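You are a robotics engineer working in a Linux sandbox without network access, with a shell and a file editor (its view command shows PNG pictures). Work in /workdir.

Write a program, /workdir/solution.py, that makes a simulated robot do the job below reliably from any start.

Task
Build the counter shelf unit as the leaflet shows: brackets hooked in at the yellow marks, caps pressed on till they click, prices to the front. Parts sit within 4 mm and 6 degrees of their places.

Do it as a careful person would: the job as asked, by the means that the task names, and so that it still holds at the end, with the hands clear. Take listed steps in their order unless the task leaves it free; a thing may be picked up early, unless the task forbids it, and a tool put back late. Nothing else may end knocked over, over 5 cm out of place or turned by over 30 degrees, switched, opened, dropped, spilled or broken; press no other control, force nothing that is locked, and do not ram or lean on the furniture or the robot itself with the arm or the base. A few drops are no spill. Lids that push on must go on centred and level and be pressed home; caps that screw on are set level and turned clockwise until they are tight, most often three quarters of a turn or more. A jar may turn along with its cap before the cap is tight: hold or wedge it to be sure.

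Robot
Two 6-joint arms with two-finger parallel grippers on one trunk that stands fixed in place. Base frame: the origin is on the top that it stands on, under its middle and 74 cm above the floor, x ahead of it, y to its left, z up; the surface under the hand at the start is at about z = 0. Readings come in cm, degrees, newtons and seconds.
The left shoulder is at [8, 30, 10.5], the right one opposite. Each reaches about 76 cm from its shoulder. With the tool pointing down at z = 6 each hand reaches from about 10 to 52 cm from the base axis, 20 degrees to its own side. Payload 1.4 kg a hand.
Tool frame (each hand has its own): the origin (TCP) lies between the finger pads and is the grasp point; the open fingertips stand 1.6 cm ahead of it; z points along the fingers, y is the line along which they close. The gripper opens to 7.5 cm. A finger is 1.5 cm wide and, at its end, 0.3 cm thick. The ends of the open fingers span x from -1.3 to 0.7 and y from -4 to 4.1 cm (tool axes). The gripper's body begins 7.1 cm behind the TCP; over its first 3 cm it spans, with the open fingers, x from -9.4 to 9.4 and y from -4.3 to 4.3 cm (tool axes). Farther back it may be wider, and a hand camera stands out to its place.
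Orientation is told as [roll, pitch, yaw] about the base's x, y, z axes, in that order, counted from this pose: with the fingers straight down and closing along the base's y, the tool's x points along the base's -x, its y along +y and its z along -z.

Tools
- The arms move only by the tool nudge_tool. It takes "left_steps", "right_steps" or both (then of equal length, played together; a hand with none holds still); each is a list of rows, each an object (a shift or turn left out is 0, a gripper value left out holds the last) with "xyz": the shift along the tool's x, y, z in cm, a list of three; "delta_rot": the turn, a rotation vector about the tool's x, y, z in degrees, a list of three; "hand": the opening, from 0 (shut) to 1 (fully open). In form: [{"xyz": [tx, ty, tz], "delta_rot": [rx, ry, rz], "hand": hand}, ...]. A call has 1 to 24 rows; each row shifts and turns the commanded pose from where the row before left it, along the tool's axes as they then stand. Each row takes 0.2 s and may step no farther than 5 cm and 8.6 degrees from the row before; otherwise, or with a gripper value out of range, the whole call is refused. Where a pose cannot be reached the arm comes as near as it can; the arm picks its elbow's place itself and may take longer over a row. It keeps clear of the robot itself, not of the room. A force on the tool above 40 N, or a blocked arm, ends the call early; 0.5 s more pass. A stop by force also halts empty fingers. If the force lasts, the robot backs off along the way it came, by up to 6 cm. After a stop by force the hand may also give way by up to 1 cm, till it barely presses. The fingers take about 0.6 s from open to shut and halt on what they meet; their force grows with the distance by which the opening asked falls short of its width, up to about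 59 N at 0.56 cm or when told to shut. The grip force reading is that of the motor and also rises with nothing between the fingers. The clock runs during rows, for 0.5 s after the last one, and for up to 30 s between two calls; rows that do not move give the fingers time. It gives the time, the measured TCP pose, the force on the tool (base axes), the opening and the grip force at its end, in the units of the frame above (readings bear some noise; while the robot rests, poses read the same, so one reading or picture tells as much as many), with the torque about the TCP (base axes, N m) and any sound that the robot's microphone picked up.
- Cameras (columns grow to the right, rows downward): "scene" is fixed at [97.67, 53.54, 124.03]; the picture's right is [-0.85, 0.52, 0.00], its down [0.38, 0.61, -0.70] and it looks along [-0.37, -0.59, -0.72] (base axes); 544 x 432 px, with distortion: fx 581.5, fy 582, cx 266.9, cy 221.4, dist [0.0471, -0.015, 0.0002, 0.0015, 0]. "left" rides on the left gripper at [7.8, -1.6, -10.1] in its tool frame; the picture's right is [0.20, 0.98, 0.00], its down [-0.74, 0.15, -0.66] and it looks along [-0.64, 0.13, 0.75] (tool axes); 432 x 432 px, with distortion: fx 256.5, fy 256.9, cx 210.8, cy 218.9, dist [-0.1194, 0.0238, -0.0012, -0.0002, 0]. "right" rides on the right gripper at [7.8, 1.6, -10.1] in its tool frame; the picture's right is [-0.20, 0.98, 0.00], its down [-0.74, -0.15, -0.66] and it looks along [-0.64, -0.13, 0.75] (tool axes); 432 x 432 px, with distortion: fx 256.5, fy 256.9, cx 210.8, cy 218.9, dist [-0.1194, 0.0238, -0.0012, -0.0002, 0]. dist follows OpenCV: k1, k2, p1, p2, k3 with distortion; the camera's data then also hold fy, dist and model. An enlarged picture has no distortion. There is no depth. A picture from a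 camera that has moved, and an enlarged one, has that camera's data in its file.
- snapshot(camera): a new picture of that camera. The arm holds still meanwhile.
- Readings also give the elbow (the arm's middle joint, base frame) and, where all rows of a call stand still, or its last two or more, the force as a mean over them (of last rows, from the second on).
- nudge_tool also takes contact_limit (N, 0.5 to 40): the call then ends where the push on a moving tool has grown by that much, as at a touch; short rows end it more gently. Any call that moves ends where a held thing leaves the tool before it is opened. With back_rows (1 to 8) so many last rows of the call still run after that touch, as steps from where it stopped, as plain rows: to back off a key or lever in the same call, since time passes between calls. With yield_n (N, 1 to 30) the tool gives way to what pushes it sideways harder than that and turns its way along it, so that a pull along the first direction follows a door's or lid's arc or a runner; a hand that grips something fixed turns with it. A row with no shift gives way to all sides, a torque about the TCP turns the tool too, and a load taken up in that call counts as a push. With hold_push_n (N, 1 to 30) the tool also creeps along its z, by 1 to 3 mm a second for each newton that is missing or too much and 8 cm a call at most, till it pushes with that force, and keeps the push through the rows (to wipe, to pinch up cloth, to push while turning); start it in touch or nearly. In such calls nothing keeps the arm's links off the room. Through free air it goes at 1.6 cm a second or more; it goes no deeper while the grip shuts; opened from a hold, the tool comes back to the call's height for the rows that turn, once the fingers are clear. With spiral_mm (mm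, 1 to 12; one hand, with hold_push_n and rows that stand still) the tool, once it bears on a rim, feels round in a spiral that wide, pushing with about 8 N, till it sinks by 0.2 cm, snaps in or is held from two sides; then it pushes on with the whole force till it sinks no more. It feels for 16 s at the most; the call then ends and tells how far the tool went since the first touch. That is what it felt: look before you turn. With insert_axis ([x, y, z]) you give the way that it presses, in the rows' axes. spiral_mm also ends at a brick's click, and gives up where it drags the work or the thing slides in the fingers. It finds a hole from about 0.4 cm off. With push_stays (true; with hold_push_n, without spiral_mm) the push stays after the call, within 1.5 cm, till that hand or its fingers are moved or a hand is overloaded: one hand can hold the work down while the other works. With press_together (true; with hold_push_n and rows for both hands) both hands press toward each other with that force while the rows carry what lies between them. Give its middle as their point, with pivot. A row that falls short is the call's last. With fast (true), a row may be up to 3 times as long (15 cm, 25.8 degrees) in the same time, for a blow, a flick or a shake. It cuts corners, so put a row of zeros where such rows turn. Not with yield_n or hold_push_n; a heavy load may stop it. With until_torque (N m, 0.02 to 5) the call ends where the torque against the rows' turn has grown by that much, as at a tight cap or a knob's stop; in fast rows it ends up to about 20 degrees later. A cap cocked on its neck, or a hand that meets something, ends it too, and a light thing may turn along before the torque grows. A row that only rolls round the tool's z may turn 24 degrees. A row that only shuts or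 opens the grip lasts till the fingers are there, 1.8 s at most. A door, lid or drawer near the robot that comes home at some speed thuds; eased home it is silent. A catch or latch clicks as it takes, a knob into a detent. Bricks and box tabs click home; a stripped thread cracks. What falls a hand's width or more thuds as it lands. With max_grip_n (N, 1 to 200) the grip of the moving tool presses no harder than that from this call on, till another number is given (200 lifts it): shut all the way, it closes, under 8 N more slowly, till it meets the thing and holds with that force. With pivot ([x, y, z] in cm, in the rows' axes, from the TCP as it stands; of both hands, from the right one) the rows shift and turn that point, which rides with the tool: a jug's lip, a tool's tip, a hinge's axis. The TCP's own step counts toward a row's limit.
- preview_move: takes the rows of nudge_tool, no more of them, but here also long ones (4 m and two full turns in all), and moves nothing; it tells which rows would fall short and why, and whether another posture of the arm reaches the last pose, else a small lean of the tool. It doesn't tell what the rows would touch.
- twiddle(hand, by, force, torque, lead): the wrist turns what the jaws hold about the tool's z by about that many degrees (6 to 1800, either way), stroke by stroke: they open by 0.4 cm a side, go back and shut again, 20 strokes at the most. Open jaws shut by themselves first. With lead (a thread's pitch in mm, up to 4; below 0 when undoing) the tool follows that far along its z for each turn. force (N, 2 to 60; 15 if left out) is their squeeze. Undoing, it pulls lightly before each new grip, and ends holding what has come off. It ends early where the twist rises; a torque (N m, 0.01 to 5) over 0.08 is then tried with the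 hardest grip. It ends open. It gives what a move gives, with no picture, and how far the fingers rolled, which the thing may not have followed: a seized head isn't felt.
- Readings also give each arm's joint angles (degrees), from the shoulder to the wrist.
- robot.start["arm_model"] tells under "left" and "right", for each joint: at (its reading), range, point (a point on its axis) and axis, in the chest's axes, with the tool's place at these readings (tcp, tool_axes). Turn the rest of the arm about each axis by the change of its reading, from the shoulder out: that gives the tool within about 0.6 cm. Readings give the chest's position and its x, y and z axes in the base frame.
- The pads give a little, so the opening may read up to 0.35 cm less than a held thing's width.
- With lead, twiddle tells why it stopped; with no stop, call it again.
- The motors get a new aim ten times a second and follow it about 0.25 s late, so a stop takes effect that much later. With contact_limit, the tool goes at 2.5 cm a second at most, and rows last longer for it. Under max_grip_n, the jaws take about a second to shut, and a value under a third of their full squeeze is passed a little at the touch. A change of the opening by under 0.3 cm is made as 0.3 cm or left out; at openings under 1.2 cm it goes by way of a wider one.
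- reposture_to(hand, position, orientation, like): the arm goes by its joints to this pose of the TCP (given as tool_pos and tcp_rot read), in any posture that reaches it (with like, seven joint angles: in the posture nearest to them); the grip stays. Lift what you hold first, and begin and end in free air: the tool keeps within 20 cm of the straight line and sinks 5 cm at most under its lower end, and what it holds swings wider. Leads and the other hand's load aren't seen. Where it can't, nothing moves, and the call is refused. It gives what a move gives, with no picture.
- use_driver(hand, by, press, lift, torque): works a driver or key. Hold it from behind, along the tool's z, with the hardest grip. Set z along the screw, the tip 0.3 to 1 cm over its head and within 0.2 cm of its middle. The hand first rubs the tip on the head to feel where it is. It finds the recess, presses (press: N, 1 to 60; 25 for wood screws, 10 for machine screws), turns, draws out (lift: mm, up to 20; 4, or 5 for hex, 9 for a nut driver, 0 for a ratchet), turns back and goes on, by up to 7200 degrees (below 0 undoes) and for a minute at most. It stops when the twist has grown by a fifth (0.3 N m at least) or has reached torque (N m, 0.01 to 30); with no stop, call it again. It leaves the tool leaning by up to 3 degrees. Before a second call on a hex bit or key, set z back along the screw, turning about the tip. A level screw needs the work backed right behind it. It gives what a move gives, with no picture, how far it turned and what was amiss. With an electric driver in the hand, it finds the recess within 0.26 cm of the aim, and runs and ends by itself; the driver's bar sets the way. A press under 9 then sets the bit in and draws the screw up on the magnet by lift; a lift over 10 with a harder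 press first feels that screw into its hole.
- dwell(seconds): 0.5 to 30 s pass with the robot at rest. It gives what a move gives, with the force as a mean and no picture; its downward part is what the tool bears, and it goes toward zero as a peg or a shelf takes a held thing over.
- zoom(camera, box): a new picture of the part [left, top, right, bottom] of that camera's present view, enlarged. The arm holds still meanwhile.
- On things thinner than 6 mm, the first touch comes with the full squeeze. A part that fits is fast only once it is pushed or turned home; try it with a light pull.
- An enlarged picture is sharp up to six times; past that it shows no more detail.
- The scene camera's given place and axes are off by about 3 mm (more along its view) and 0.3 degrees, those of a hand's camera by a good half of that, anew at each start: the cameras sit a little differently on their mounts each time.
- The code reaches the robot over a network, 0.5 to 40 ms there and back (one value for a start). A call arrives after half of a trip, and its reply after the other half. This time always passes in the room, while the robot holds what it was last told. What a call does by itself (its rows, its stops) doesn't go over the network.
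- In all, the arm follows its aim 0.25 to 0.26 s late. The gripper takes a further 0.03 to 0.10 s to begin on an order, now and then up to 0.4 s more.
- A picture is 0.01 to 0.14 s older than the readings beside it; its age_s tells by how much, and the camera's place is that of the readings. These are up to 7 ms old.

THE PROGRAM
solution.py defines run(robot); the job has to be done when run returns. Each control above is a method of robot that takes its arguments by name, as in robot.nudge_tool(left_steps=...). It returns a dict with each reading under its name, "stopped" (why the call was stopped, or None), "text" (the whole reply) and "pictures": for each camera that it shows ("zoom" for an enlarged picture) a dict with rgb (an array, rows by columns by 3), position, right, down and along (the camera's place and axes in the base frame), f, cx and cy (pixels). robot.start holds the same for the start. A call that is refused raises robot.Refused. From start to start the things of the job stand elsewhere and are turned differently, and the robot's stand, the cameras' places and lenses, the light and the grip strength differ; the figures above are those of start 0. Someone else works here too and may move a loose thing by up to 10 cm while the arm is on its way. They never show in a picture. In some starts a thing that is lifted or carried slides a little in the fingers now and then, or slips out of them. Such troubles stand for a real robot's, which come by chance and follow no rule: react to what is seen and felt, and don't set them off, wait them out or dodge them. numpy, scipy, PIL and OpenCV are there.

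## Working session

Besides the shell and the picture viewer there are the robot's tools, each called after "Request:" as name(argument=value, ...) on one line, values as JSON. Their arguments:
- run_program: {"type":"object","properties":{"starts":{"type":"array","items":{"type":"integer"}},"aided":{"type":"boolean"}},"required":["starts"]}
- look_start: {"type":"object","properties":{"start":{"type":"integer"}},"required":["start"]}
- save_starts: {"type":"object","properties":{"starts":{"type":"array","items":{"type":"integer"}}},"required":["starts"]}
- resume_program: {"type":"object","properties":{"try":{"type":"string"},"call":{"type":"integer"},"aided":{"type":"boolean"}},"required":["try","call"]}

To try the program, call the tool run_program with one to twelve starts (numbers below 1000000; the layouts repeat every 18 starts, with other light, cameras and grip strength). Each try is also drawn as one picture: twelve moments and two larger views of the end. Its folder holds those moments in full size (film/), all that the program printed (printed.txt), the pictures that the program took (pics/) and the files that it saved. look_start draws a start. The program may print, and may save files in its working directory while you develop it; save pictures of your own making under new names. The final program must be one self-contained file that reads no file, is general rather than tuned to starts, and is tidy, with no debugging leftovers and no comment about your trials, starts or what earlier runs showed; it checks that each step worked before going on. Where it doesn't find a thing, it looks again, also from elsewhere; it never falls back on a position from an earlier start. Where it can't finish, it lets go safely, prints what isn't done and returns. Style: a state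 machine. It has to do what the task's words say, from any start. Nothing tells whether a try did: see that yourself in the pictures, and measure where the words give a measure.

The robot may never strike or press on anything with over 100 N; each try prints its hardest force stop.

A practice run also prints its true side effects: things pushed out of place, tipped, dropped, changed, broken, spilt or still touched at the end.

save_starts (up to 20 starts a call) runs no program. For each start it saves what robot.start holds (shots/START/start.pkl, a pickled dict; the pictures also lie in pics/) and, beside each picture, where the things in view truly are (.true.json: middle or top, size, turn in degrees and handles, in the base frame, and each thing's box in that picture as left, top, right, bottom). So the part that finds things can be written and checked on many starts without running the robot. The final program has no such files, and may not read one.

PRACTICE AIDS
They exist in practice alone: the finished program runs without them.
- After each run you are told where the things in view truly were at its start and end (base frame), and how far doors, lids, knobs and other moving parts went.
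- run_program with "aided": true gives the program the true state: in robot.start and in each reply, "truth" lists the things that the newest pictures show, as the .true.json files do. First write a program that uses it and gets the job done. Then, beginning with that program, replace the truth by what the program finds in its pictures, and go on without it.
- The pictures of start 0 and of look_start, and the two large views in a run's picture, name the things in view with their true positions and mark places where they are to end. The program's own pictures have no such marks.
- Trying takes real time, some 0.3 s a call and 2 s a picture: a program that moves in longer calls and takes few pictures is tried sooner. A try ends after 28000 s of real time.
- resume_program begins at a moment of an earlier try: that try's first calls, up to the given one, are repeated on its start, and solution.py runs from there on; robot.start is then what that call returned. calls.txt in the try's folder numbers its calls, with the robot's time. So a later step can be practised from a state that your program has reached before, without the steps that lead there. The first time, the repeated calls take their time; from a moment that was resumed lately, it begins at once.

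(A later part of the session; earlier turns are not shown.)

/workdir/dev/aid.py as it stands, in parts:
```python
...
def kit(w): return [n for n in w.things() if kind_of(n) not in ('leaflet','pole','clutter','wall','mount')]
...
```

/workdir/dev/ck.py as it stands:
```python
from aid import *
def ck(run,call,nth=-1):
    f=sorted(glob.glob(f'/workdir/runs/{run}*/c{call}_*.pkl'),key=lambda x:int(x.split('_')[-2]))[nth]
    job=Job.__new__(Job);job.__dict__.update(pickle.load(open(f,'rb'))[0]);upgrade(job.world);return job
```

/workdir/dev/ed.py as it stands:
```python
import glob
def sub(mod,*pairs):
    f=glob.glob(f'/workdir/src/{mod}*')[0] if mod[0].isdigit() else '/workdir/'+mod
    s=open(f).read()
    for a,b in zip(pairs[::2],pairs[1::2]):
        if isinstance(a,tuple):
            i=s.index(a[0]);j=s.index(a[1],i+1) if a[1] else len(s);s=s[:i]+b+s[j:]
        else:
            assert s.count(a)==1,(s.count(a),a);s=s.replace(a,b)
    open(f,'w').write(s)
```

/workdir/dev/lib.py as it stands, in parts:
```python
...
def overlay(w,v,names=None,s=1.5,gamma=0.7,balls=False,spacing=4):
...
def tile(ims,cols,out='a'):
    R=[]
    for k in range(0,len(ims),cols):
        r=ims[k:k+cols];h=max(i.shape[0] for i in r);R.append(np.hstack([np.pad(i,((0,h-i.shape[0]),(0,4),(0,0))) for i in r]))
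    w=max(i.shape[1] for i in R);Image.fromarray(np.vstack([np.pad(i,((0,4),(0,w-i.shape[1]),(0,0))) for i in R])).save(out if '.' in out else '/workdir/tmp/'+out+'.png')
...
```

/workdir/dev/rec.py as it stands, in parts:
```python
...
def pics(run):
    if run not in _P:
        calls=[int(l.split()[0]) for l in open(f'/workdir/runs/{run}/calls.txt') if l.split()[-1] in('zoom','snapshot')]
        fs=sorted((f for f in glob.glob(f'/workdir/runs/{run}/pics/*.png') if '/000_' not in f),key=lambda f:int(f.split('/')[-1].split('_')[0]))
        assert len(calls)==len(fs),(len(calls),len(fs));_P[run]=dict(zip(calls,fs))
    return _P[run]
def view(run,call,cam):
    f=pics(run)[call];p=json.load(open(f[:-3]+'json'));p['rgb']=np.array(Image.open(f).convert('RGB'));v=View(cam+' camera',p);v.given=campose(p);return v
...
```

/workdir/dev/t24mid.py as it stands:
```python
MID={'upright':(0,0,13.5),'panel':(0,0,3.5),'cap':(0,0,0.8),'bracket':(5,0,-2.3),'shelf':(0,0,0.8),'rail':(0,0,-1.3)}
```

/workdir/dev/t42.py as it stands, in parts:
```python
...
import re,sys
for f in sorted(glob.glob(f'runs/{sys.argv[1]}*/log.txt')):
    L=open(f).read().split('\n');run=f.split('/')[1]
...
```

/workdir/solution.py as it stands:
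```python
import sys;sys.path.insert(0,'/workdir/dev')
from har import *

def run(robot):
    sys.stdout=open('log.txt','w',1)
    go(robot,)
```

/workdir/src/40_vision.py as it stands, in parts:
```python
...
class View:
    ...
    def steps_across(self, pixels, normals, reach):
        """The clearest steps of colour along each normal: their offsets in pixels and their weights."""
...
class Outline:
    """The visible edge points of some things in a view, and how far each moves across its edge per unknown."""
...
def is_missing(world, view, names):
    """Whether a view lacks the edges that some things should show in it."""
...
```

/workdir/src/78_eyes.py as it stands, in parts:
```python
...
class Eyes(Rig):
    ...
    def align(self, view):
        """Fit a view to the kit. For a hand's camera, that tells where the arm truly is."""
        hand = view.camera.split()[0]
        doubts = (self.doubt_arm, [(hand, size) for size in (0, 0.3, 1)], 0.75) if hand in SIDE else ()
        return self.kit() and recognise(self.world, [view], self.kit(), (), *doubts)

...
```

```bash
cd /workdir; sed -n 100,170p src/80_hands.py; cat dev/lib.py; cat src/00_head.py
```

```text
            strain = np.abs(orders - plain).max(-1)
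            fine = np.minimum.accumulate((room > 0.4) & (strain < MOST_STRAIN) & [body.clearance(q) > 0.3 for q in orders])
            room = np.minimum(room, [body.gap(q) + 1 for q in harder]) + RNG.uniform(0, 0.5, len(poses))
            merit = fine.sum(0) * 0.6 ** self.distrust(hand, poses) + ((0.4 * room - 0.1 * strain) * fine).sum(0) / fine.sum(0).clip(1)
            options.append((merit.max(), hand, poses[merit.argmax()], fine.sum(0)[merit.argmax()]))
        _, hand, grasp, count = max(options)
        if count < 2:
            raise Trouble(f'no hand can slide the {name}')
        self.rest(OTHER[hand])
        return hand, grasp, count

    def tool_way(self, name):
        return way_of(self.world, name) @ inv(self.world.value[name])

    def misses(self, name, goal):
        """How far each of a part's mating points is from where it would be at the goal."""
        mates = MATES[kind_of(name)]
        return carry(goal, mates) - carry(self.world.pose(name), mates)

    def feel(self, name, goal, direction, force, width):
        """Push the held part on while it circles round the goal, outward and back in, so that it finds a gap or comes unstuck."""
        hand, hold = self.world.parent[name], inv(self.world.value[name])
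        mates = carry(goal, MATES[kind_of(name)])
        middle, k = mates.mean(0), np.arange(1, 21)
        sides = np.c_[np.cos(0.9 * k), np.sin(0.9 * k)] @ [goal[:3, 1], np.cross(direction, goal[:3, 1])] * np.sin(k * np.pi / 20)[:, None]
        twists = 2.5 * width * norm(sides) * np.sin(1.45 * k)
        poses = [at(*middle) @ screw(np.r_[twist * direction, width * side]) @ at(*-middle) @ goal @ hold for twist, side in zip(twists, sides)]
        pushes = [force_at(middle, force * (direction + 0.5 * side)) for side in sides]
        self.follow(hand, self.world.arm(hand).posture(np.array(poses)), pushes, 0.5)

    def advance(self, name, start, end):
        """Work the held part along a straight leg of its way, with more effort where it sticks."""
        world = self.world
        hand, hold = world.parent[name], inv(world.value[name])
        length, direction, level, stuck = norm((end - start)[:3, 3]), unit((end - start)[:3, 3]), 0, False
        levers = np.cross(carry(inv(hold @ PAD), MATES[kind_of(name)]), direction @ (end @ hold)[:3, :3])[:, 1]

        def short():
            return (self.misses(name, end) @ direction).max()

        for _ in range(40):
            before = short()
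            if before < 0.2 + 0.06 * (level + stuck) or level == len(EFFORTS):
                break
            stride = 0.15 if stuck else np.clip(length - before - 1, 0.45, 3)
            goal = at(*-direction * max(before - stride, 0)) @ end
            if stuck:
                force, width = EFFORTS[level]
                self.feel(name, goal, direction, min(force, GRIP_TORQUE / max(np.abs(levers).max(), 1)), width)
                stuck, level = before - short() < 0.13, (level + 1) * (before - short() < 0.25)
            else:
                self.glide(hand, goal @ hold, 0.08, shake=1.0)
                stuck = before - short() < max(0.7 * min(stride, before) - 0.15, 0.15)
                level *= stuck

    def set_down(self, hand, name, origin):
        """Put a held part back where it came from or, failing that, on a free part of the table."""
        world = self.world
        spots = [at(*RNG.uniform((15, -60), (40, 30)), -shape_of(name).low[2]) @ turn(2, RNG.uniform(0, 360)) for _ in range(2000)]
        ways = np.array([[at(z=z) @ T @ inv(world.value[name]) for z in (LIFT[kind_of(name)], 0.1)] for T in [origin] + spots])
        room = Space(world, hand, ignore=[name]).room(ways)
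        room = np.r_[10 * room[0], np.minimum(room[1:], Space(world, hand, floor=-2).room(ways[1:]))]
        if room.max() > 0.1:
            self.move_to(hand, ways[room.argmax(), 0])
            self.settle(hand, ways[room.argmax(), 0])
            self.advance(name, *ways[room.argmax()] @ world.value[name])
        world.put(name, world.pose(name), spread(1, 1, 0.1, 0.1))
        self.let_go(hand)
import os
os.environ.setdefault('OMP_NUM_THREADS','1');os.environ.setdefault('OPENBLAS_NUM_THREADS','1')
import glob,json,pickle,time
for _f in sorted(glob.glob('/workdir/src/*.py')):
    exec(compile(open(_f).read(),_f,'exec'))
    if _f.endswith('20_shape.py') and not os.path.exists('/workdir/src/25_parts.py'): exec(compile(open('/workdir/dev/cad.py').read(),'/workdir/dev/cad.py','exec'))
from PIL import Image
np.set_printoptions(precision=2,suppress=True,linewidth=170)
def campose(p): return axes_pose(p['position'],p['right'],p['down'],p['along'])
def load(run,n):
    f=glob.glob(f'/workdir/runs/{run}*/pics/{n:03d}_*.png')[0] if isinstance(n,int) else glob.glob(f'/workdir/runs/{run}*/pics/{n}.png')[0]
    p=json.load(open(f[:-3]+'json'));p['rgb']=np.array(Image.open(f).convert('RGB'));return p
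def overlay(w,v,names=None,s=1.5,gamma=0.7,balls=False,spacing=4):
    im=cv2.resize((255*(v.rgb/255.)**gamma).astype(np.uint8),None,fx=s,fy=s,interpolation=cv2.INTER_CUBIC)
    o=Outline(w,v,names or w.things(),spacing)
    if len(o.points):
        pl,we=v.steps_across(o.pixels,o.normals,4);ok=(we*np.exp(-.5*(pl/o.blur[:,None])**2)).max(1)>0.15
        for p,k in zip(o.pixels,ok): cv2.circle(im,tuple(((p+.5)*s*16-8).astype(int).tolist()),12,(0,255,0) if k else (255,0,0),-1,cv2.LINE_AA,4)
    if balls:
        for h in w.joints:
            c,r=w.balls(h);c=carry(inv(w.pose(v.camera)),c)
            for x,rr in zip(c,r):
                if x[2]>rr+2:
                    a=unit(np.cross(x,(0,1,0.)));b=unit(np.cross(x,a));t=np.linspace(0,6.283,24)[:,None]
                    cv2.polylines(im,[(v.pixels(x+rr*(a*np.cos(t)+b*np.sin(t)))*s).astype(np.int32)],True,(255,255,0),1,cv2.LINE_AA)
    return im
def tile(ims,cols,out='a'):
    R=[]
    for k in range(0,len(ims),cols):
        r=ims[k:k+cols];h=max(i.shape[0] for i in r);R.append(np.hstack([np.pad(i,((0,h-i.shape[0]),(0,4),(0,0))) for i in r]))
    w=max(i.shape[1] for i in R);Image.fromarray(np.vstack([np.pad(i,((0,4),(0,w-i.shape[1]),(0,0))) for i in R])).save(out if '.' in out else '/workdir/tmp/'+out+'.png')
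def short(res): return ' '.join('%s:%d/%.2f'%(k.replace(' ',''),*v) for k,v in res.items() if v[0])
"""Builds the counter shelf unit: uprights, back panels, caps, then brackets, shelf and price rail twice."""
import collections
import contextlib
import copy
import itertools

import cv2
import numpy as np
from scipy.ndimage import grey_erosion
from scipy.spatial import ConvexHull
from scipy.spatial.distance import cdist
from scipy.spatial.transform import Rotation

RNG = np.random.default_rng(1)


# ---------------------------------------------------------------- geometry (cm, degrees, 4 x 4 poses)

def at(x=0.0, y=0.0, z=0.0):
    T = np.eye(4)
    T[:3, 3] = x, y, z
    return T


def turn(axis, degrees):
    """Turn about axis 0, 1 or 2; an array of angles gives an array of poses."""
    a = np.radians(degrees)
    i, j = (axis + 1) % 3, (axis + 2) % 3
    T = np.zeros(np.shape(a) + (4, 4))
    T[..., 3, 3] = T[..., axis, axis] = 1
    T[..., i, i] = T[..., j, j] = np.cos(a)
    T[..., j, i], T[..., i, j] = np.sin(a), -np.sin(a)
    return T


def screw(step):
    """The pose of a six-vector: rotation vector, then shift."""
    T = at(*step[3:])
    T[:3, :3] = cv2.Rodrigues(np.radians(np.array(step[:3], float)))[0]
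    return T


def unscrew(T):
    return np.r_[Rotation.from_matrix(T[:3, :3]).as_rotvec(degrees=True), T[:3, 3]]


def inv(T):
    return np.linalg.inv(T)


def carry(T, points):
    """Points given in the pose T, seen from outside."""
    return np.asarray(points, float) @ T[:3, :3].T + T[:3, 3]


def norm(v):
    return np.sqrt(np.sum(np.square(v), axis=-1))


def unit(v):
    return v / np.maximum(norm(v), 1e-9)[..., None]


def yaw_of(T):
    return np.degrees(np.arctan2(T[1, 0], T[0, 0]))


def flat(T, z=0.0):
    return at(T[0, 3], T[1, 3], z) @ turn(2, yaw_of(T))


def between(A, B, share):
    return A @ screw(share * unscrew(inv(A) @ B))


def random_turns(count):
    poses = np.tile(np.eye(4), (count, 1, 1))
    poses[:, :3, :3] = Rotation.from_quat(RNG.normal(size=(count, 4))).as_matrix()
    return poses


def axes_pose(position, x, y, z):
    u, _, v = np.linalg.svd(np.array([x, y, z], float).T)
    T = at(*position)
    T[:3, :3] = u @ v
    return T


DOWN = turn(1, 180)
UP = np.array([0, 0, 1.0])
```

```bash
cd /workdir; cat src/50_plan.py; sed -n 1,60p src/30_world.py | head -80; ./tr 067_start162 40 160; ./tr 067_start172 20 160
```

```text
# ---------------------------------------------------------------- keeping clear

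CORNERS = {1: 1.4, 2: 0.8, 3: 0.3}  # how far the links' corners stand out of their balls


def fill_with_balls(shape, T):
    """Balls that fill a held shape, in the pose T from the tool, with room for it to sway."""
    balls = []
    for low, high in shape.blocks:
        radius = (high - low).min() / 2
        rows = [np.linspace(a + radius, b - radius, int((b - a - 2 * radius) / 1.8 + 1.99)) for a, b in zip(low, high)]
        balls += [(*centre, radius + 0.04 * norm(centre)) for centre in carry(T, box(*rows))]
    return np.array(balls)


class Space:
    """The room as one arm meets it, with what that hand carries. Alone, it meets only the other arm's shoulder."""

    def __init__(self, world, hand, opening=None, ignore=(), alone=False, floor=0):
        self.arm, self.floor = world.arm(hand), floor
        self.balls = arm_balls(hand, world.opening[hand] if opening is None else opening)
        self.balls[6][:, 3] -= (1 - norm(self.balls[6][:, :3]) / 10).clip(0, 0.8)  # the fingertips need less room
        names = [name for name in world.things() if name not in ignore]
        load = [fill_with_balls(shape_of(name), world.value[name]) for name in names if world.parent[name] == hand]
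        self.balls[6] = np.concatenate([self.balls[6]] + load)
        self.corners = np.concatenate([np.full(len(balls), CORNERS.get(link, 0)) for link, balls in self.balls.items()])
        self.things = [(shape_of(name), world.pose(name)) for name in names if world.parent[name] != hand]
        centres, radii = world.balls(OTHER[hand])
        self.other = (centres[:1], radii[:1] + 2) if alone else (centres, radii + (radii > 2))

    def gap(self, q, enough=2.5):
        """The least gap, up to enough, for each of the postures."""
        centres, radii = place_balls(self.balls, self.arm.links(np.atleast_2d(q)))
        upper, gripper = len(self.balls[1]), len(self.balls[6])
        own = norm(centres[:, :upper:2, None] - centres[:, None, -gripper:]) - radii[:upper:2, None] - radii[-gripper:]
        radii = radii + self.corners
        gaps = np.minimum(centres[..., 2] - radii - self.floor, enough)
        lows, highs = np.moveaxis(centres, 2, 0) - radii - enough, np.moveaxis(centres, 2, 0) + radii + enough

        def close_to(points, margin=0):
            return np.nonzero(((lows < points.max(0)[:, None, None] + margin) & (highs > points.min(0)[:, None, None] - margin)).all(0))

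        for shape, T in self.things:
            near = close_to(carry(T, shape.extent))
            if len(near[0]):
                gaps[near] = np.minimum(gaps[near], shape.distance(carry(inv(T), centres[near])) - radii[near[1]])
        near = close_to(self.other[0], self.other[1].max())
        if len(near[0]):
            gaps[near] = np.minimum(gaps[near], (cdist(centres[near], self.other[0]) - self.other[1]).min(1) - radii[near[1]])
        gaps[:, :upper] = 3 * gaps[:, :upper] + 1  # the upper arm strays least
        return np.minimum(gaps[:, 2:].min(1), own.min((1, 2)) - 0.5)

    def clearance(self, q, enough=2.5):
        """The same, where three degrees to a joint's limit count as a cm."""
        return np.minimum(self.gap(q, enough), joint_margin(q) / 3)

    def room(self, ways, enough=2.5):
        """The least clearance along each of the ways; a way is a row of tool poses."""
        q = self.arm.posture(ways)
        gaps = np.minimum(joint_margin(q).min(-1) / 3, enough)
        for k in range(q.shape[-2]):
            live = gaps > 0
            if live.any():
                gaps[live] = np.minimum(gaps[live], self.clearance(q[live][:, k], enough))
        return gaps

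    def route(self, start, goal, wanted):
        """Postures from start to goal with straight, clear ways between them, or None."""
        ends = np.array([start, goal])
        at_ends = self.clearance(ends) - 0.15

        def advance(a, b):
            way = np.linspace(a, b, int(np.abs(b - a).max() / 2) + 2)
            need = np.minimum((at_ends + 0.04 * np.abs(way[:, None] - ends).max(2)).min(1), wanted)
            for k in range(0, len(way), 16):
                blocked = np.flatnonzero(self.clearance(way[k:k + 16], wanted) < need[k:k + 16])
                if len(blocked):
                    return way[max(k + blocked[0] - 2, 0)], False
            return b, True

        if advance(start, goal)[1]:
            return [start, goal]
        trees = [[(start, None)], [(goal, None)]]
        for attempt in range(1200):
            aim = (ends[attempt // 2 % 2] + RNG.normal(size=6) * RNG.choice([10, 25, 50])).clip(LOW + 6, HIGH - 6)
            for tree in trees[::1 if attempt % 2 else -1]:
                node = min(tree, key=lambda n: norm(n[0] - aim))
                aim, arrived = advance(node[0], aim)
                if not arrived and norm(aim - node[0]) < 1:
                    break
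                tree.append((aim, node))
            if arrived:
                break
        else:
            return None
        path = []
        for node in (trees[1][-1][1], trees[0][-1]):
            while node:
                path.append(node[0])
                node = node[1]
            path.reverse()
        for _ in range(60):
            if len(path) < 3:
                break
            i, j = sorted(RNG.choice(len(path) - 1, 2, replace=False))
            a, b = (path[k] + RNG.random() * (path[k + 1] - path[k]) for k in (i, j))
            if advance(a, b)[1]:
                path[i + 1:j + 1] = [a, b]
        return path


def way_out(world, hand, T, length=5.0, towards=None):
    """The end of the clearest short way from the tool pose T, best of all one that leaves nothing between the fingers."""
    steps = RNG.normal(size=(160, 6)) * np.repeat([(0, 0, 0, 1, 0, 1), (0, 12, 0, 1, 0, 1), (0, 0, 0, 1, 0.4, 1), (6, 8, 6, 1, 0.5, 1)], 40, 0)
    wish = -UP if towards is None else towards @ T[:3, :3]
    steps[0] = 0
    steps[:, 3:] = length * unit(steps[:, 3:] + wish)
    ways = np.array([[T @ screw(share * step) for share in np.linspace(0.1, 1, 8)] for step in steps])
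    q = world.arm(hand).posture(ways)
    gaps, margins = Space(world, hand).gap(q.reshape(-1, 6)).reshape(len(q), -1), joint_margin(q)
    merits = gaps.min(1) + 0.5 * gaps.clip(None, 0.7).mean(1) + 0.3 * Space(world, hand, 0).gap(q[:, -1])
    merits += 0.5 * margins.clip(None, 1).mean(1) + 0.03 * margins[:, -1].clip(None, 6)
    merits -= 2 * np.maximum(np.abs(steps[:, 4]) - 0.25 * world.opening[hand], 0)  # the fingers have little slack sideways
    return ways[np.argmax(merits + 0.1 * unit(steps[:, 3:]) @ wish - 0.005 * norm(steps[:, :3])), -1]


def postures_to_see(world, hand, target, distances, room=3.3, floor=0):
    """Free postures in which the hand's camera has the target in view between these distances."""
    count = 80000
    cameras = random_turns(count)
    seen = unit(RNG.uniform((-0.5, -0.55, 1), (0.5, -0.15, 1), (count, 3))) * RNG.uniform(*distances, (count, 1))
    cameras[:, :3, 3] = target - np.einsum('nij,nj->ni', cameras[:, :3, :3], seen)
    q = world.arm(hand).posture(cameras @ inv(HAND_CAMERA[hand]))
    q = q[np.argsort(-np.minimum(joint_margin(q), 100 - np.abs(q[:, 0])).clip(None, 12))[:600]]
    gaps = Space(world, hand).clearance(q, 4) + np.minimum(world.arm(hand).tool(q)[:, 2, 3] - floor, 0)
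    return q[gaps > min(gaps.max() - 0.7, room)]


# ---------------------------------------------------------------- what is known of the world

def spread(tilt, yaw, across, up):
    return np.array([tilt, tilt, yaw, across, across, up], float)


def body_twists(T):
    """How a body moves for a unit of each of its own six steps: turn (radians) and shift about the origin."""
    turns = np.radians(T[:3, :3].T)
    return np.block([[turns, np.cross(T[:3, 3], turns)], [np.zeros((3, 3)), T[:3, :3].T]]).T


def bend_terms(q):
    """What the four middle joints' angles owe to bending under weight and to backlash, 6 x 8."""
    torques = weight_torques(Arm(at()).links(q))
    return np.c_[np.diag(torques)[:, 1:5], np.diag(np.tanh(torques / 0.05))[:, 1:5]]


BEND, BEND_SPREAD = np.array([[0.05, 0.04, 0.35, 0.4, 0.23, 0.2, 0.16, 0.14], [0.02, 0.03, 0.12, 0.15, 0.08, 0.08, 0.07, 0.06]])
ZEROS_SPREAD = np.array([0.8, 0.5, 0.5, 2.2, 2.2, 2.6])
PLAY = np.array([0.17, 0.15, 0.15, 0.25, 0.25, 0.3])


class World:
    """One Kalman filter over the things' poses, the cameras' mounts and the arms' joint errors.

    A pose's unknowns are a twist in its bearer's axes, so that what pictures cannot tell stays unknown as the estimates move.
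    """

    def __init__(self):
        self.value, self.slot, self.parent = {}, {}, {}
        self.cov = np.zeros((0, 0))
        self.joints, self.opening = {}, {}

    def put(self, name, value, sigma, parent=None):
        """Take up a value, forgetting what was known of it."""
        if name not in self.slot:
            self.slot[name] = slice(len(self.cov), len(self.cov) + len(sigma))
            self.cov = np.pad(self.cov, (0, len(sigma)))
        slot = self.slot[name]
        self.value[name], self.parent[name] = np.array(value, float), parent
        self.cov[slot], self.cov[:, slot] = 0, 0
        self.loosen(name, sigma)

    def loosen(self, name, sigma, about=None):
        """Add doubt, in the thing's own axes or in those of another pose."""
        root = np.diag(sigma)
        if self.value[name].ndim == 2:
            root = body_twists(self.value[name] if about is None else inv(self.pose(self.parent[name])) @ about) @ root
        self.cov[self.slot[name], self.slot[name]] += root @ root.T

    def loosen_together(self, names, sigma):
        """Add one common doubt to several poses that nothing bears."""
        root = np.zeros((len(self.cov), 6))
        for name in names:
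            root[self.slot[name]] = body_twists(at()) * sigma
        self.cov += root @ root.T

## 067_start162
104 upright 1:   ! 128 stopped in row 5 (right hand): the arm was blocked; the commanded pose is now the measured one 
104 upright 1: move_base: the right arm stopped: stopped in row 5 (right hand): the arm was blocked; the commanded pose is now the measured one
129 upright 1:   search 140 scene rack 89 97 54 43 53 54 (48.6 -9.0 0.4)
129 upright 1: Truth 140 base in None off by  0.1 -1.6 -0.1 at 24.3, -14.1, 2.6 tilt 0
140 upright 1:   ! 154 stopped in row 7 (left hand): the arm was blocked; the commanded pose is now the measured one 
140 upright 1: move_base: the left arm stopped: stopped in row 7 (left hand): the arm was blocked; the commanded pose is now the measured one
155 upright 1:   search 163 scene board 65 97 83 (41.8 -65.3 90.3)
155 upright 1: Truth 163 base in None off by 0.1 0.9 0.  at 24.3, -14.8, 2.6 tilt 0
288 upright 2: Truth 298 cap 2 in None off by  0.5 -0.6 -0.1 at 52.5, -31.6, 1.3 tilt 0
639 bracket 1:   ! 643 stopped in row 4 (left hand): the held thing left the tool; the commanded pose is now the measured one 
639 bracket 1: offer: the left arm stopped: stopped in row 4 (left hand): the held thing left the tool; the commanded pose is now the measured one
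644 bracket 1: Truth 647 bracket 1 in None off by  3.7 -5.1  4.2 at 38.0, 5.4, 0.2 tilt 90
644 bracket 1: Find 652 bracket 1 True 35 81 69 69 52 59 54 68 65 68 55 42.5 -5.   1.9 tilt 56
644 bracket 1: Truth 652 bracket 1 in None off by   4.5 -10.4   1.7 at 38.0, 5.4, 0.2 tilt 90
652 bracket 1: Truth 657 bracket 2 in None off by   4.5 -10.4   1.7 at 38.0, 5.4, 0.2 tilt 90
719 bracket 2: Truth 727 bracket 3 in None off by   4.6 -10.3   1.5 at 38.0, 5.4, 0.2 tilt 90
895 rail 1: Truth 910 bracket 3 in None off by   5.  -10.6   1.2 at 38.0, 5.4, 0.2 tilt 90
953 bracket 3: Truth 960 bracket 4 in None off by   4.9 -10.8   0.7 at 38.0, 5.4, 0.2 tilt 90
1004 bracket 4: pick: no hand can take the bracket 4
1005 bracket 4: Find 1022 bracket 4 True 0 69 66 0 72 68 81 80 89 90 0 43.6 -5.3  1.2 tilt 74
1005 bracket 4: Truth 1022 bracket 4 in None off by   5.6 -10.7   1.  at 38.0, 5.4, 0.2 tilt 90
1022 bracket 4: pick: no hand can take the bracket 4
1023 bracket 4: Find 1030 bracket 4 True 93 43.7 -5.3  1.1 tilt 73
1030 bracket 4: pick: no hand can take the bracket 4
1031 bracket 4: Find 1050 bracket 4 True 0 73 81 79 85 67 76 84 78 76 83 45.4 -5.2  2.3 tilt 38
1031 bracket 4: Truth 1050 bracket 4 in None off by   7.4 -10.6   2.1 at 38.0, 5.4, 0.2 tilt 90
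1050 bracket 4: pick: the bracket 4 is not where it was thought to be
1055 bracket 4: Find 1070 bracket 4 True 69 82 79 84 71 76 61 55 83 78 86  45.8 -14.5   2.7 tilt 28
1055 bracket 4: Truth 1070 bracket 2 in upright 2 off by -18.6   5.2   8.2 at 38.0, 5.4, 0.2 tilt 90
1070 bracket 4: pick: the left hand did not get the bracket 4
1086 bracket 4: Find 1108 bracket 4 True 81 73 74 76 74 82 78 75 85 88 72  45.7 -17.    4.  tilt 29
1108 bracket 4: pick: the bracket 4 is not where it was thought to be
1113 bracket 4: Find 1128 bracket 4 True 72 73 75 81 72 68 74 79 69 78 72  47.7 -17.3   3.1 tilt 25
1128 bracket 4: pick: the bracket 4 is not where it was thought to be
1141 bracket 4: Find 1155 bracket 4 True 63 86 80 82 75 74 85 92 82 68 86  47.2 -16.9   4.1 tilt 30
1155 bracket 4: pick: the bracket 4 is not where it was thought to be
1161 bracket 4: Find 1180 bracket 4 True 72 79 79 72 76 78 71 86 82 81 82  47.6 -14.5   2.7 tilt 28
1180 bracket 4: pick: the bracket 4 is not where it was thought to be
1189 bracket 4: Find 1205 bracket 4 True 88  47.  -14.4   2.7 tilt 28
1205 bracket 4: END bracket 4, shelf 2, rail 2 
## 067_start172
92 upright 1:   ! 106 stopped in row 6 (left hand): the arm was blocked; the commanded pose is now the measured one 
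92 upright 1: move_base: the left arm stopped: stopped in row 6 (left hand): the arm was blocked; the commanded pose is now the measured one
113 upright 1:   ! 127 stopped in row 5 (right hand): the arm was blocked; the commanded pose is now the measured one 
113 upright 1: move_base: the right arm stopped: stopped in row 5 (right hand): the arm was blocked; the commanded pose is now the measured one
128 upright 1:   search 135 scene base 95 97 (23.7 -23.2 1.3)
135 upright 1:   ! 157 None "left hand out of reach, approached as far as the arm can: row 2 (row 2: the arm would meet the robots body; short by 1.2 cm and 2.0
135 upright 1: move_base: the left arm stopped: out of reach
158 upright 1:   search 165 scene base 99 98 (22.0 -2.2 -1.4)
492 panel 3: Truth 499 cap 1 in None off by -0.1  0.6 -0.5 at 43.9, -20.5, 1.3 tilt 0
492 panel 3: Truth 503 cap 1 in None off by -1.   0.6 -0.5 at 43.9, -20.5, 1.3 tilt 0
543 cap 1:   search 547 scene board 95 98 74 (36.6 -60.5 90.1)
543 cap 1:   search 549 scene cap 1 95 98 (44.0 -20.3 106.6)
614 cap 2:   ! 616 stopped in row 4 (right hand): the held thing left the tool; the commanded pose is now the measured one 
614 cap 2: offer: the right arm stopped: stopped in row 4 (right hand): the held thing left the tool; the commanded pose is now the measured one
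617 cap 2:   search 622 scene cap 2 97 0 NONE
617 cap 2: Truth 622 cap 2 in None off by -0.9  4.   1.8 at 43.3, -17.0, 1.1 tilt 12
617 cap 2: Find 627 cap 2 True 35 91 61 61 59 46 56 82 66  43.4 -16.9   1.  tilt 11
764 bracket 2:   ! 776 stopped in row 10 (right hand): the held thing left the tool; the commanded pose is now the measured one 
764 bracket 2: pick: the right arm stopped: stopped in row 10 (right hand): the held thing left the tool; the commanded pose is now the measured one
777 bracket 2: Truth 780 bracket 2 in None off by -0.2  2.4  2.3 at 46.2, -45.5, 1.2 tilt 113
```

```bash
cd /workdir; cat > dev/t50.py <<'E'
from rec import *
from ck import ck
for d in sorted(glob.glob('/workdir/runs/067_start*')):
    run=d.split('/')[-1]
    f=glob.glob(d+'/c*_finish.pkl')
    if not f: continue
    job=ck(run,int(f[0].split('/')[-1][1:].split('_')[0]));w=job.world
    for h in SIDE: w.joints[h]=REST[h].copy()
    v=view(run,max(pics(run)),'scene');ok=job.align(v);r=[]
    for n in STEPS:
        o=Outline(w,v,[n],3)
        if len(o.points)>10:
            pl,we=v.steps_across(o.pixels,o.normals,3);r.append((round(((we*(np.abs(pl)<1.2)).max(1)>0.15).mean(),2),n,len(o.points)))
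    print(run,ok,sorted(r)[:3])
E
python dev/t50.py | sed 's/np.float64//g'; ./v 067_start162 651 652 1022 1050
```

```text
067_start161 True [((0.43), 'upright 1', 28), ((0.74), 'upright 2', 50), ((0.85), 'bracket 2', 13)]
067_start163 True [((0.67), 'rail 1', 292), ((0.86), 'bracket 1', 14), ((0.87), 'shelf 2', 345)]
067_start164 True [((0.42), 'panel 2', 53), ((0.63), 'bracket 1', 19), ((0.66), 'upright 1', 70)]
067_start165 True [((0.76), 'rail 1', 110), ((0.87), 'shelf 2', 76), ((0.91), 'shelf 1', 240)]
067_start166 True [((0.64), 'bracket 2', 14), ((0.67), 'shelf 1', 202), ((0.73), 'panel 3', 90)]
067_start167 True [((0.67), 'bracket 3', 15), ((0.71), 'bracket 1', 14), ((0.73), 'upright 1', 51)]
067_start168 True [((0.5), 'bracket 3', 14), ((0.56), 'shelf 1', 217), ((0.57), 'bracket 1', 14)]
067_start171 True [((0.71), 'bracket 4', 14), ((0.8), 'upright 2', 41), ((0.81), 'shelf 1', 199)]
067_start174 True [((0.5), 'shelf 1', 220), ((0.67), 'shelf 2', 350), ((0.85), 'bracket 3', 13)]
067_start176 True [((0.8), 'shelf 2', 409), ((0.82), 'panel 1', 57), ((0.87), 'bracket 1', 15)]Traceback (most recent call last):
  File "/workdir/./v", line 8, in <module>
    f=sorted(glob.glob(f'{d}/v{int(a):03d}*.jpg'))[0] if a.isdigit() else sorted(glob.glob(f'{d}/{a}*'))[0]
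      ~~~~~~~~~~~~~~~~~~~~~~~~~~~~~~~~~~~~~~~~~~~~^^^
IndexError: list index out of range
```

```bash
cd /workdir; cat > /tmp/e.py <<'E'
import sys;sys.path.insert(0,'/workdir/dev')
from ed import sub
sub('40','def is_missing(world, view, names):','def is_missing(world, view, names, least=0.55):','.mean() < 0.55','.mean() < least')
sub('85','is_missing(world, view, [name])]','is_missing(world, view, [name], 0.25)]')
E
python /tmp/e.py
cat > build <<'E'
#!/bin/bash
cd /workdir; cat src/*.py > solution.py; python -c "import runpy;runpy.run_path('/workdir/solution.py')" && wc -l solution.py; python -m pyflakes solution.py 2>/dev/null
E
chmod +x build; ./build
cat > dev/t51.py <<'E'
import sys
from rec import *
from ck import ck
run='067_start162'
ims=[]
for c,calls in ((652,(651,652)),(1022,(1021,1022)),(1050,(1049,1050))):
    job=ck(run,c);w=job.world
    for k,cam in zip(calls,('scene','left' if c==652 else 'right')):
        v=view(run,k,cam);ims.append(overlay(w,v,kit(w),1.1))
tile(ims,3)
E
python dev/t51.py
```

```text
2091 solution.py
```

View /workdir/tmp/a.png

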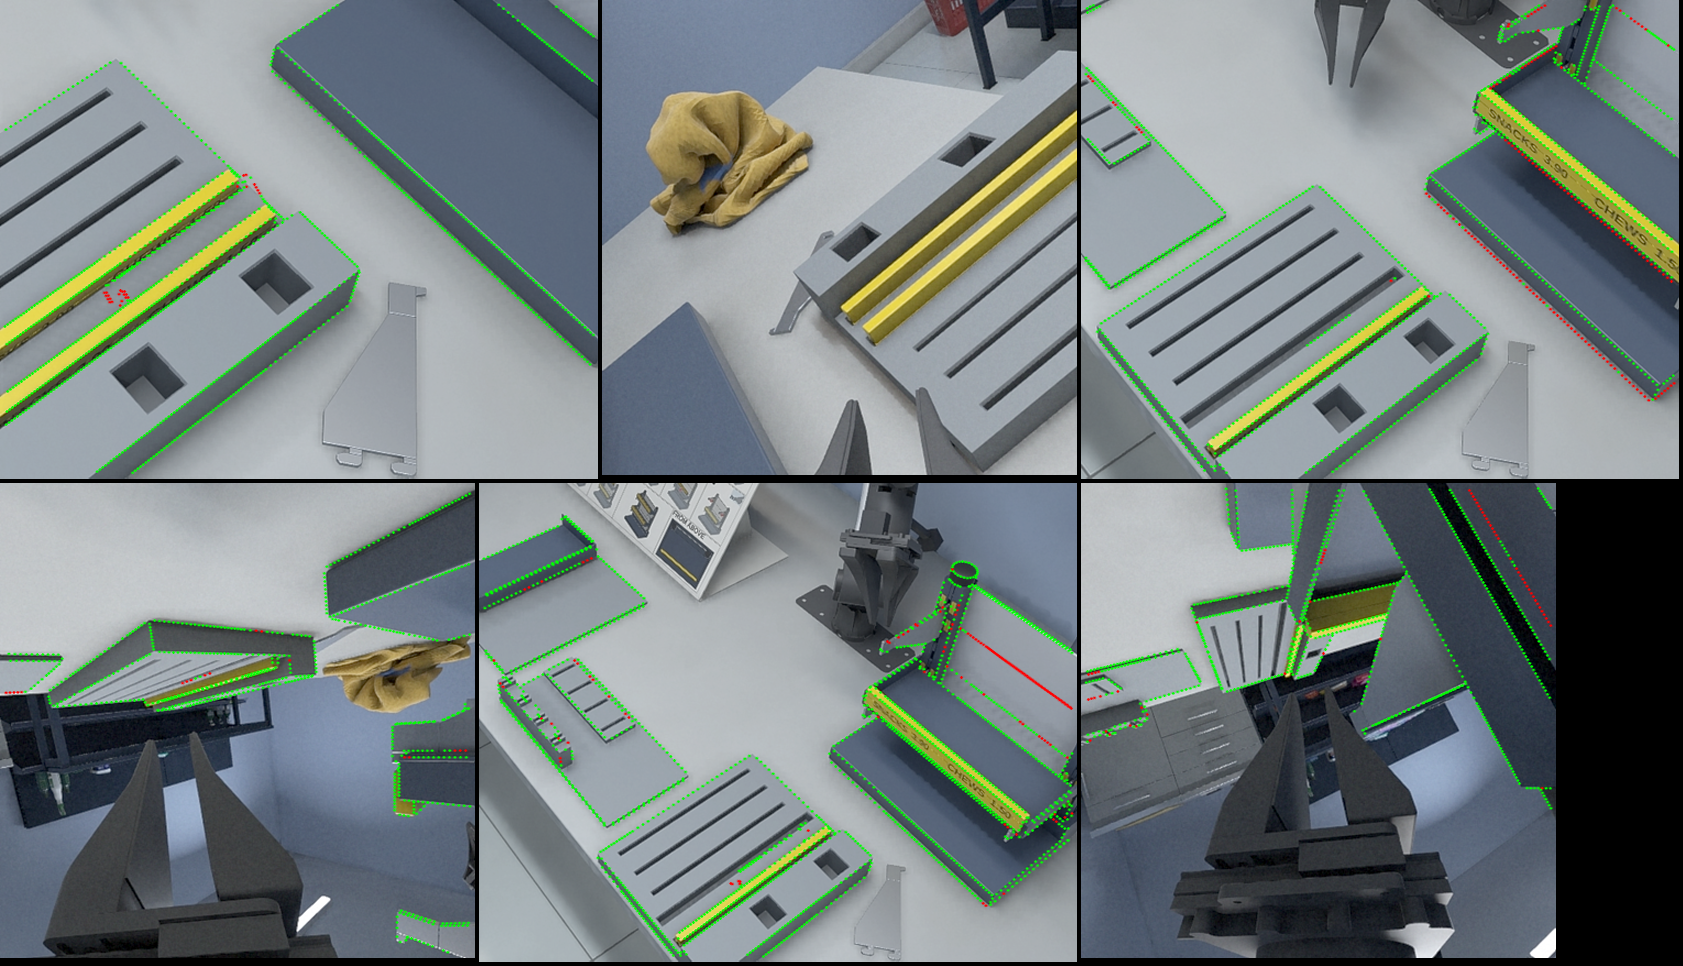

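```bash
cd /workdir; grep -l "fallen_poses\|hunt" dev/*.py; grep -c "^Find" runs/*/log.txt | grep -v ":0" | tr '\n' ' ' | sed 's#runs/##g; s#/log.txt##g'; echo; cat dev/drops.py; sed -n 60,150p src/30_world.py; du -sh runs; df -h /workdir | tail -1
```

```text
dev/t43.py
063_start145:11 063_start146:11 063_start147:10 063_start148:14 064_start152:1 064_start153:2 064_start157:1 064_start159:2 064_start160:1 067_start162:10 067_start163:1 067_start164:2 067_start167:1 067_start171:2 067_start172:11 067_start174:1 
# development: drop parts from the lift and record views
from har import *
def drops(job,names,seed=0):
    w=job.world;rng=np.random.default_rng(seed)
    for name in names:
        try:
            G=GRASPS[kind_of(name)]
            c,hand,k=min((c.min(),h,c.argmin()) for h in SIDE for c in [cramp(room_to_pick(w,h,name)[0])+.3*G.flaw+rng.uniform(0,.2,len(G.flaw))])
            if np.isinf(c): print('no grasp',name);continue
            grasp=G.poses[k];job.rest(OTHER[hand]);grasp=room_to_pick(w,hand,name,grasp[None])[1][0]@grasp
            job.reach(hand,name,grasp);job.take_hold(hand,name,grasp);origin=w.pose(name)
            w.put(name,inv(grasp),np.zeros(6),hand);h=LIFT[kind_of(name)]*rng.uniform(.8,1.4)
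            job.glide(hand,at(*rng.normal(size=2)*.2,h)@w.pose(hand),.15,shake=1.)
            w.put(name,w.pose(name),np.zeros(6));last=w.pose(name);job.grip(hand,w.opening[hand]+1.3)
            job.glide(hand,at(z=3)@w.pose(hand));w.put(name,origin,np.zeros(6));job.rest(hand)
            val=w.value.pop(name);mid=carry(origin,shape_of(name).middle);rec=[]
            for k in range(2):
                opts=postures_to_see(w,hand,mid*(1,1,0),(30,45),floor=20);job.travel(hand,opts[rng.integers(len(opts))])
                R=norm(shape_of(name).high-shape_of(name).low)/2+8;P=mid*(1,1,0)+box((-R,R),(-R,R),(0,8))
                views=[job.zoom(c,P) for c in('scene',hand)]
                for v in views: job.align(v)
                rec.append((copy.deepcopy(w),views))
                for v in views: v.image=None
            T=[t for t in job.robot.truth[job.robot.n-1] if KIND.get(t['name'])==kind_of(name) and 'centre' in t]
            T=[t for t in T if all(norm(carry(w.pose(n),MID[kind_of(n)])-t['centre'])>.6 for n in w.things() if kind_of(n)==kind_of(name))]
            print('Drop',job.robot.n,name,'h%.1f'%h,mid.round(1),[(t['centre'],t.get('yaw'),t.get('tilt')) for t in T])
            pickle.dump(dict(name=name,origin=origin,last=last,rec=rec,truth=T),open('d%04d.pkl'%job.robot.n,'wb'))
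            w.value[name]=val
        except Trouble as t:
            print('Trouble',name,t)
            for h in SIDE:
                with contextlib.suppress(Trouble): job.let_go(h)
def slips(names,seed=0,high=(.8,1.5)):
    """emulate a slip-out in the lift, once for each named part"""
    left=list(names);g0=Rig.settle;rng=np.random.default_rng(seed)
    def settle(s,hand,T,*a,**k):
        if sys._getframe(1).f_code.co_name=='pick' and s.todo[0] in left:
            n=s.todo[0];left.remove(n);h=LIFT[kind_of(n)]*(rng.uniform(*high)-1);s.glide(hand,at(*rng.normal(size=2)*.3,h)@T)
            s.grip(hand,s.world.opening[hand]+1.3)
            if kind_of(n)!='upright': s.grip(hand,0)
            raise Trouble('emulated slip %.1f'%h)
        return g0(s,hand,T,*a,**k)
    Rig.settle=settle

    def observe(self, name, point, sigma):
        """Take up that the origin of a pose lies at this point, as its bearer now stands."""
        T, twists = self.frame(name)
        twists -= self.frame(self.parent.get(name))[1]
        slopes = twists[3:] + np.cross(twists[:3].T, T[:3, 3]).T
        gain = self.cov @ slopes.T @ inv(slopes @ self.cov @ slopes.T + sigma ** 2 * np.eye(3))
        self.shift(gain @ (point - T[:3, 3]))
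        self.cov = self.cov - gain @ slopes @ self.cov

    def fade(self, name, keep, sigma):
        """Let a zero-mean unknown keep only that share of its value."""
        slot = self.slot[name]
        self.value[name] = self.value[name] * keep
        self.cov[slot] *= keep
        self.cov[:, slot] *= keep
        self.loosen(name, sigma * np.sqrt(1 - keep ** 2))

    def swap(self, first, second):
        for table in (self.value, self.slot, self.parent):
            table[first], table[second] = table[second], table[first]

    @contextlib.contextmanager
    def without(self, names):
        """Leave some things out for a while. What was known of them stands, unless they are taken up anew meanwhile."""
        known = {name: self.value.pop(name) for name in names if name in self.value}
        try:
            yield
        finally:
            self.value = {**known, **self.value}

    def shift(self, step):
        for name, value in self.value.items():
            own = step[self.slot[name]]
            self.value[name] = value @ screw(np.linalg.solve(body_twists(value), own)) if value.ndim == 2 else value + own

    def things(self):
        return [name for name in self.value if kind_of(name) in SHAPES]

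    def riders(self, bearer):
        """All that a hand or a thing bears."""
        return [rider for name in self.things() if self.parent[name] == bearer for rider in [name] + self.riders(name)]

    def arm(self, hand):
        return Arm(self.value[hand + ' foot'], self.value[hand + ' zeros'])

    def give(self, hand, read):
        """By how much the joints bend and wobble at these readings."""
        return bend_terms(read) @ self.value[hand + ' bend'] + self.value[hand + ' play']

    def posture(self, hand):
        return self.joints[hand] + self.give(hand, self.joints[hand])

    def frame(self, name):
        """The pose of a thing, tool or camera, and its twist for a unit of each unknown."""
        if name is None:
            return np.eye(4), np.zeros((6, len(self.cov)))
        if name in SIDE:
            poses, twists = self.arm(name).links(self.posture(name)), self.frame(name + ' foot')[1]
            twists[:, self.slot[name + ' play']] = twists[:, self.slot[name + ' zeros']] = joint_twists(poses)
            twists[:, self.slot[name + ' bend']] = joint_twists(poses) @ bend_terms(self.joints[name])
            return poses[6], twists
        T, twists = self.frame(self.parent[name])
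        twists[:, self.slot[name]] = body_twists(T) / np.diag(body_twists(at()))
        return T @ self.value[name], twists

    def pose(self, name):
        if name in SIDE:
            return self.arm(name).tool(self.posture(name))
        return np.eye(4) if name is None else self.pose(self.parent[name]) @ self.value[name]

    def balls(self, hand):
        """Centres and radii of the balls that fill an arm."""
        return place_balls(arm_balls(hand, self.opening[hand]), self.arm(hand).links(self.posture(hand)))

    def hidden(self, eye, points):
        """Which points a thing or an arm hides from the eye."""
        hidden = np.zeros(len(points), bool)
        for name in self.things():
            back = inv(self.pose(name))
            hidden[~hidden] = shape_of(name).hides(carry(back, eye), carry(back, points[~hidden]))
        for hand in self.joints:
            centres, radii = self.balls(hand)
            apart = norm(centres - eye) > 6
            centres, radii, rays = centres[apart] - eye, 1.15 * radii[apart], points[~hidden] - eye
            along = unit(rays) @ centres.T
            hit = (norm(centres) ** 2 - along ** 2 < radii ** 2) & (along > 0) & (along < norm(rays)[:, None])
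            hidden[~hidden] = hit.any(1)
        return hidden
15G	runs
/dev/vda        252G   16G   66G  20% /
```

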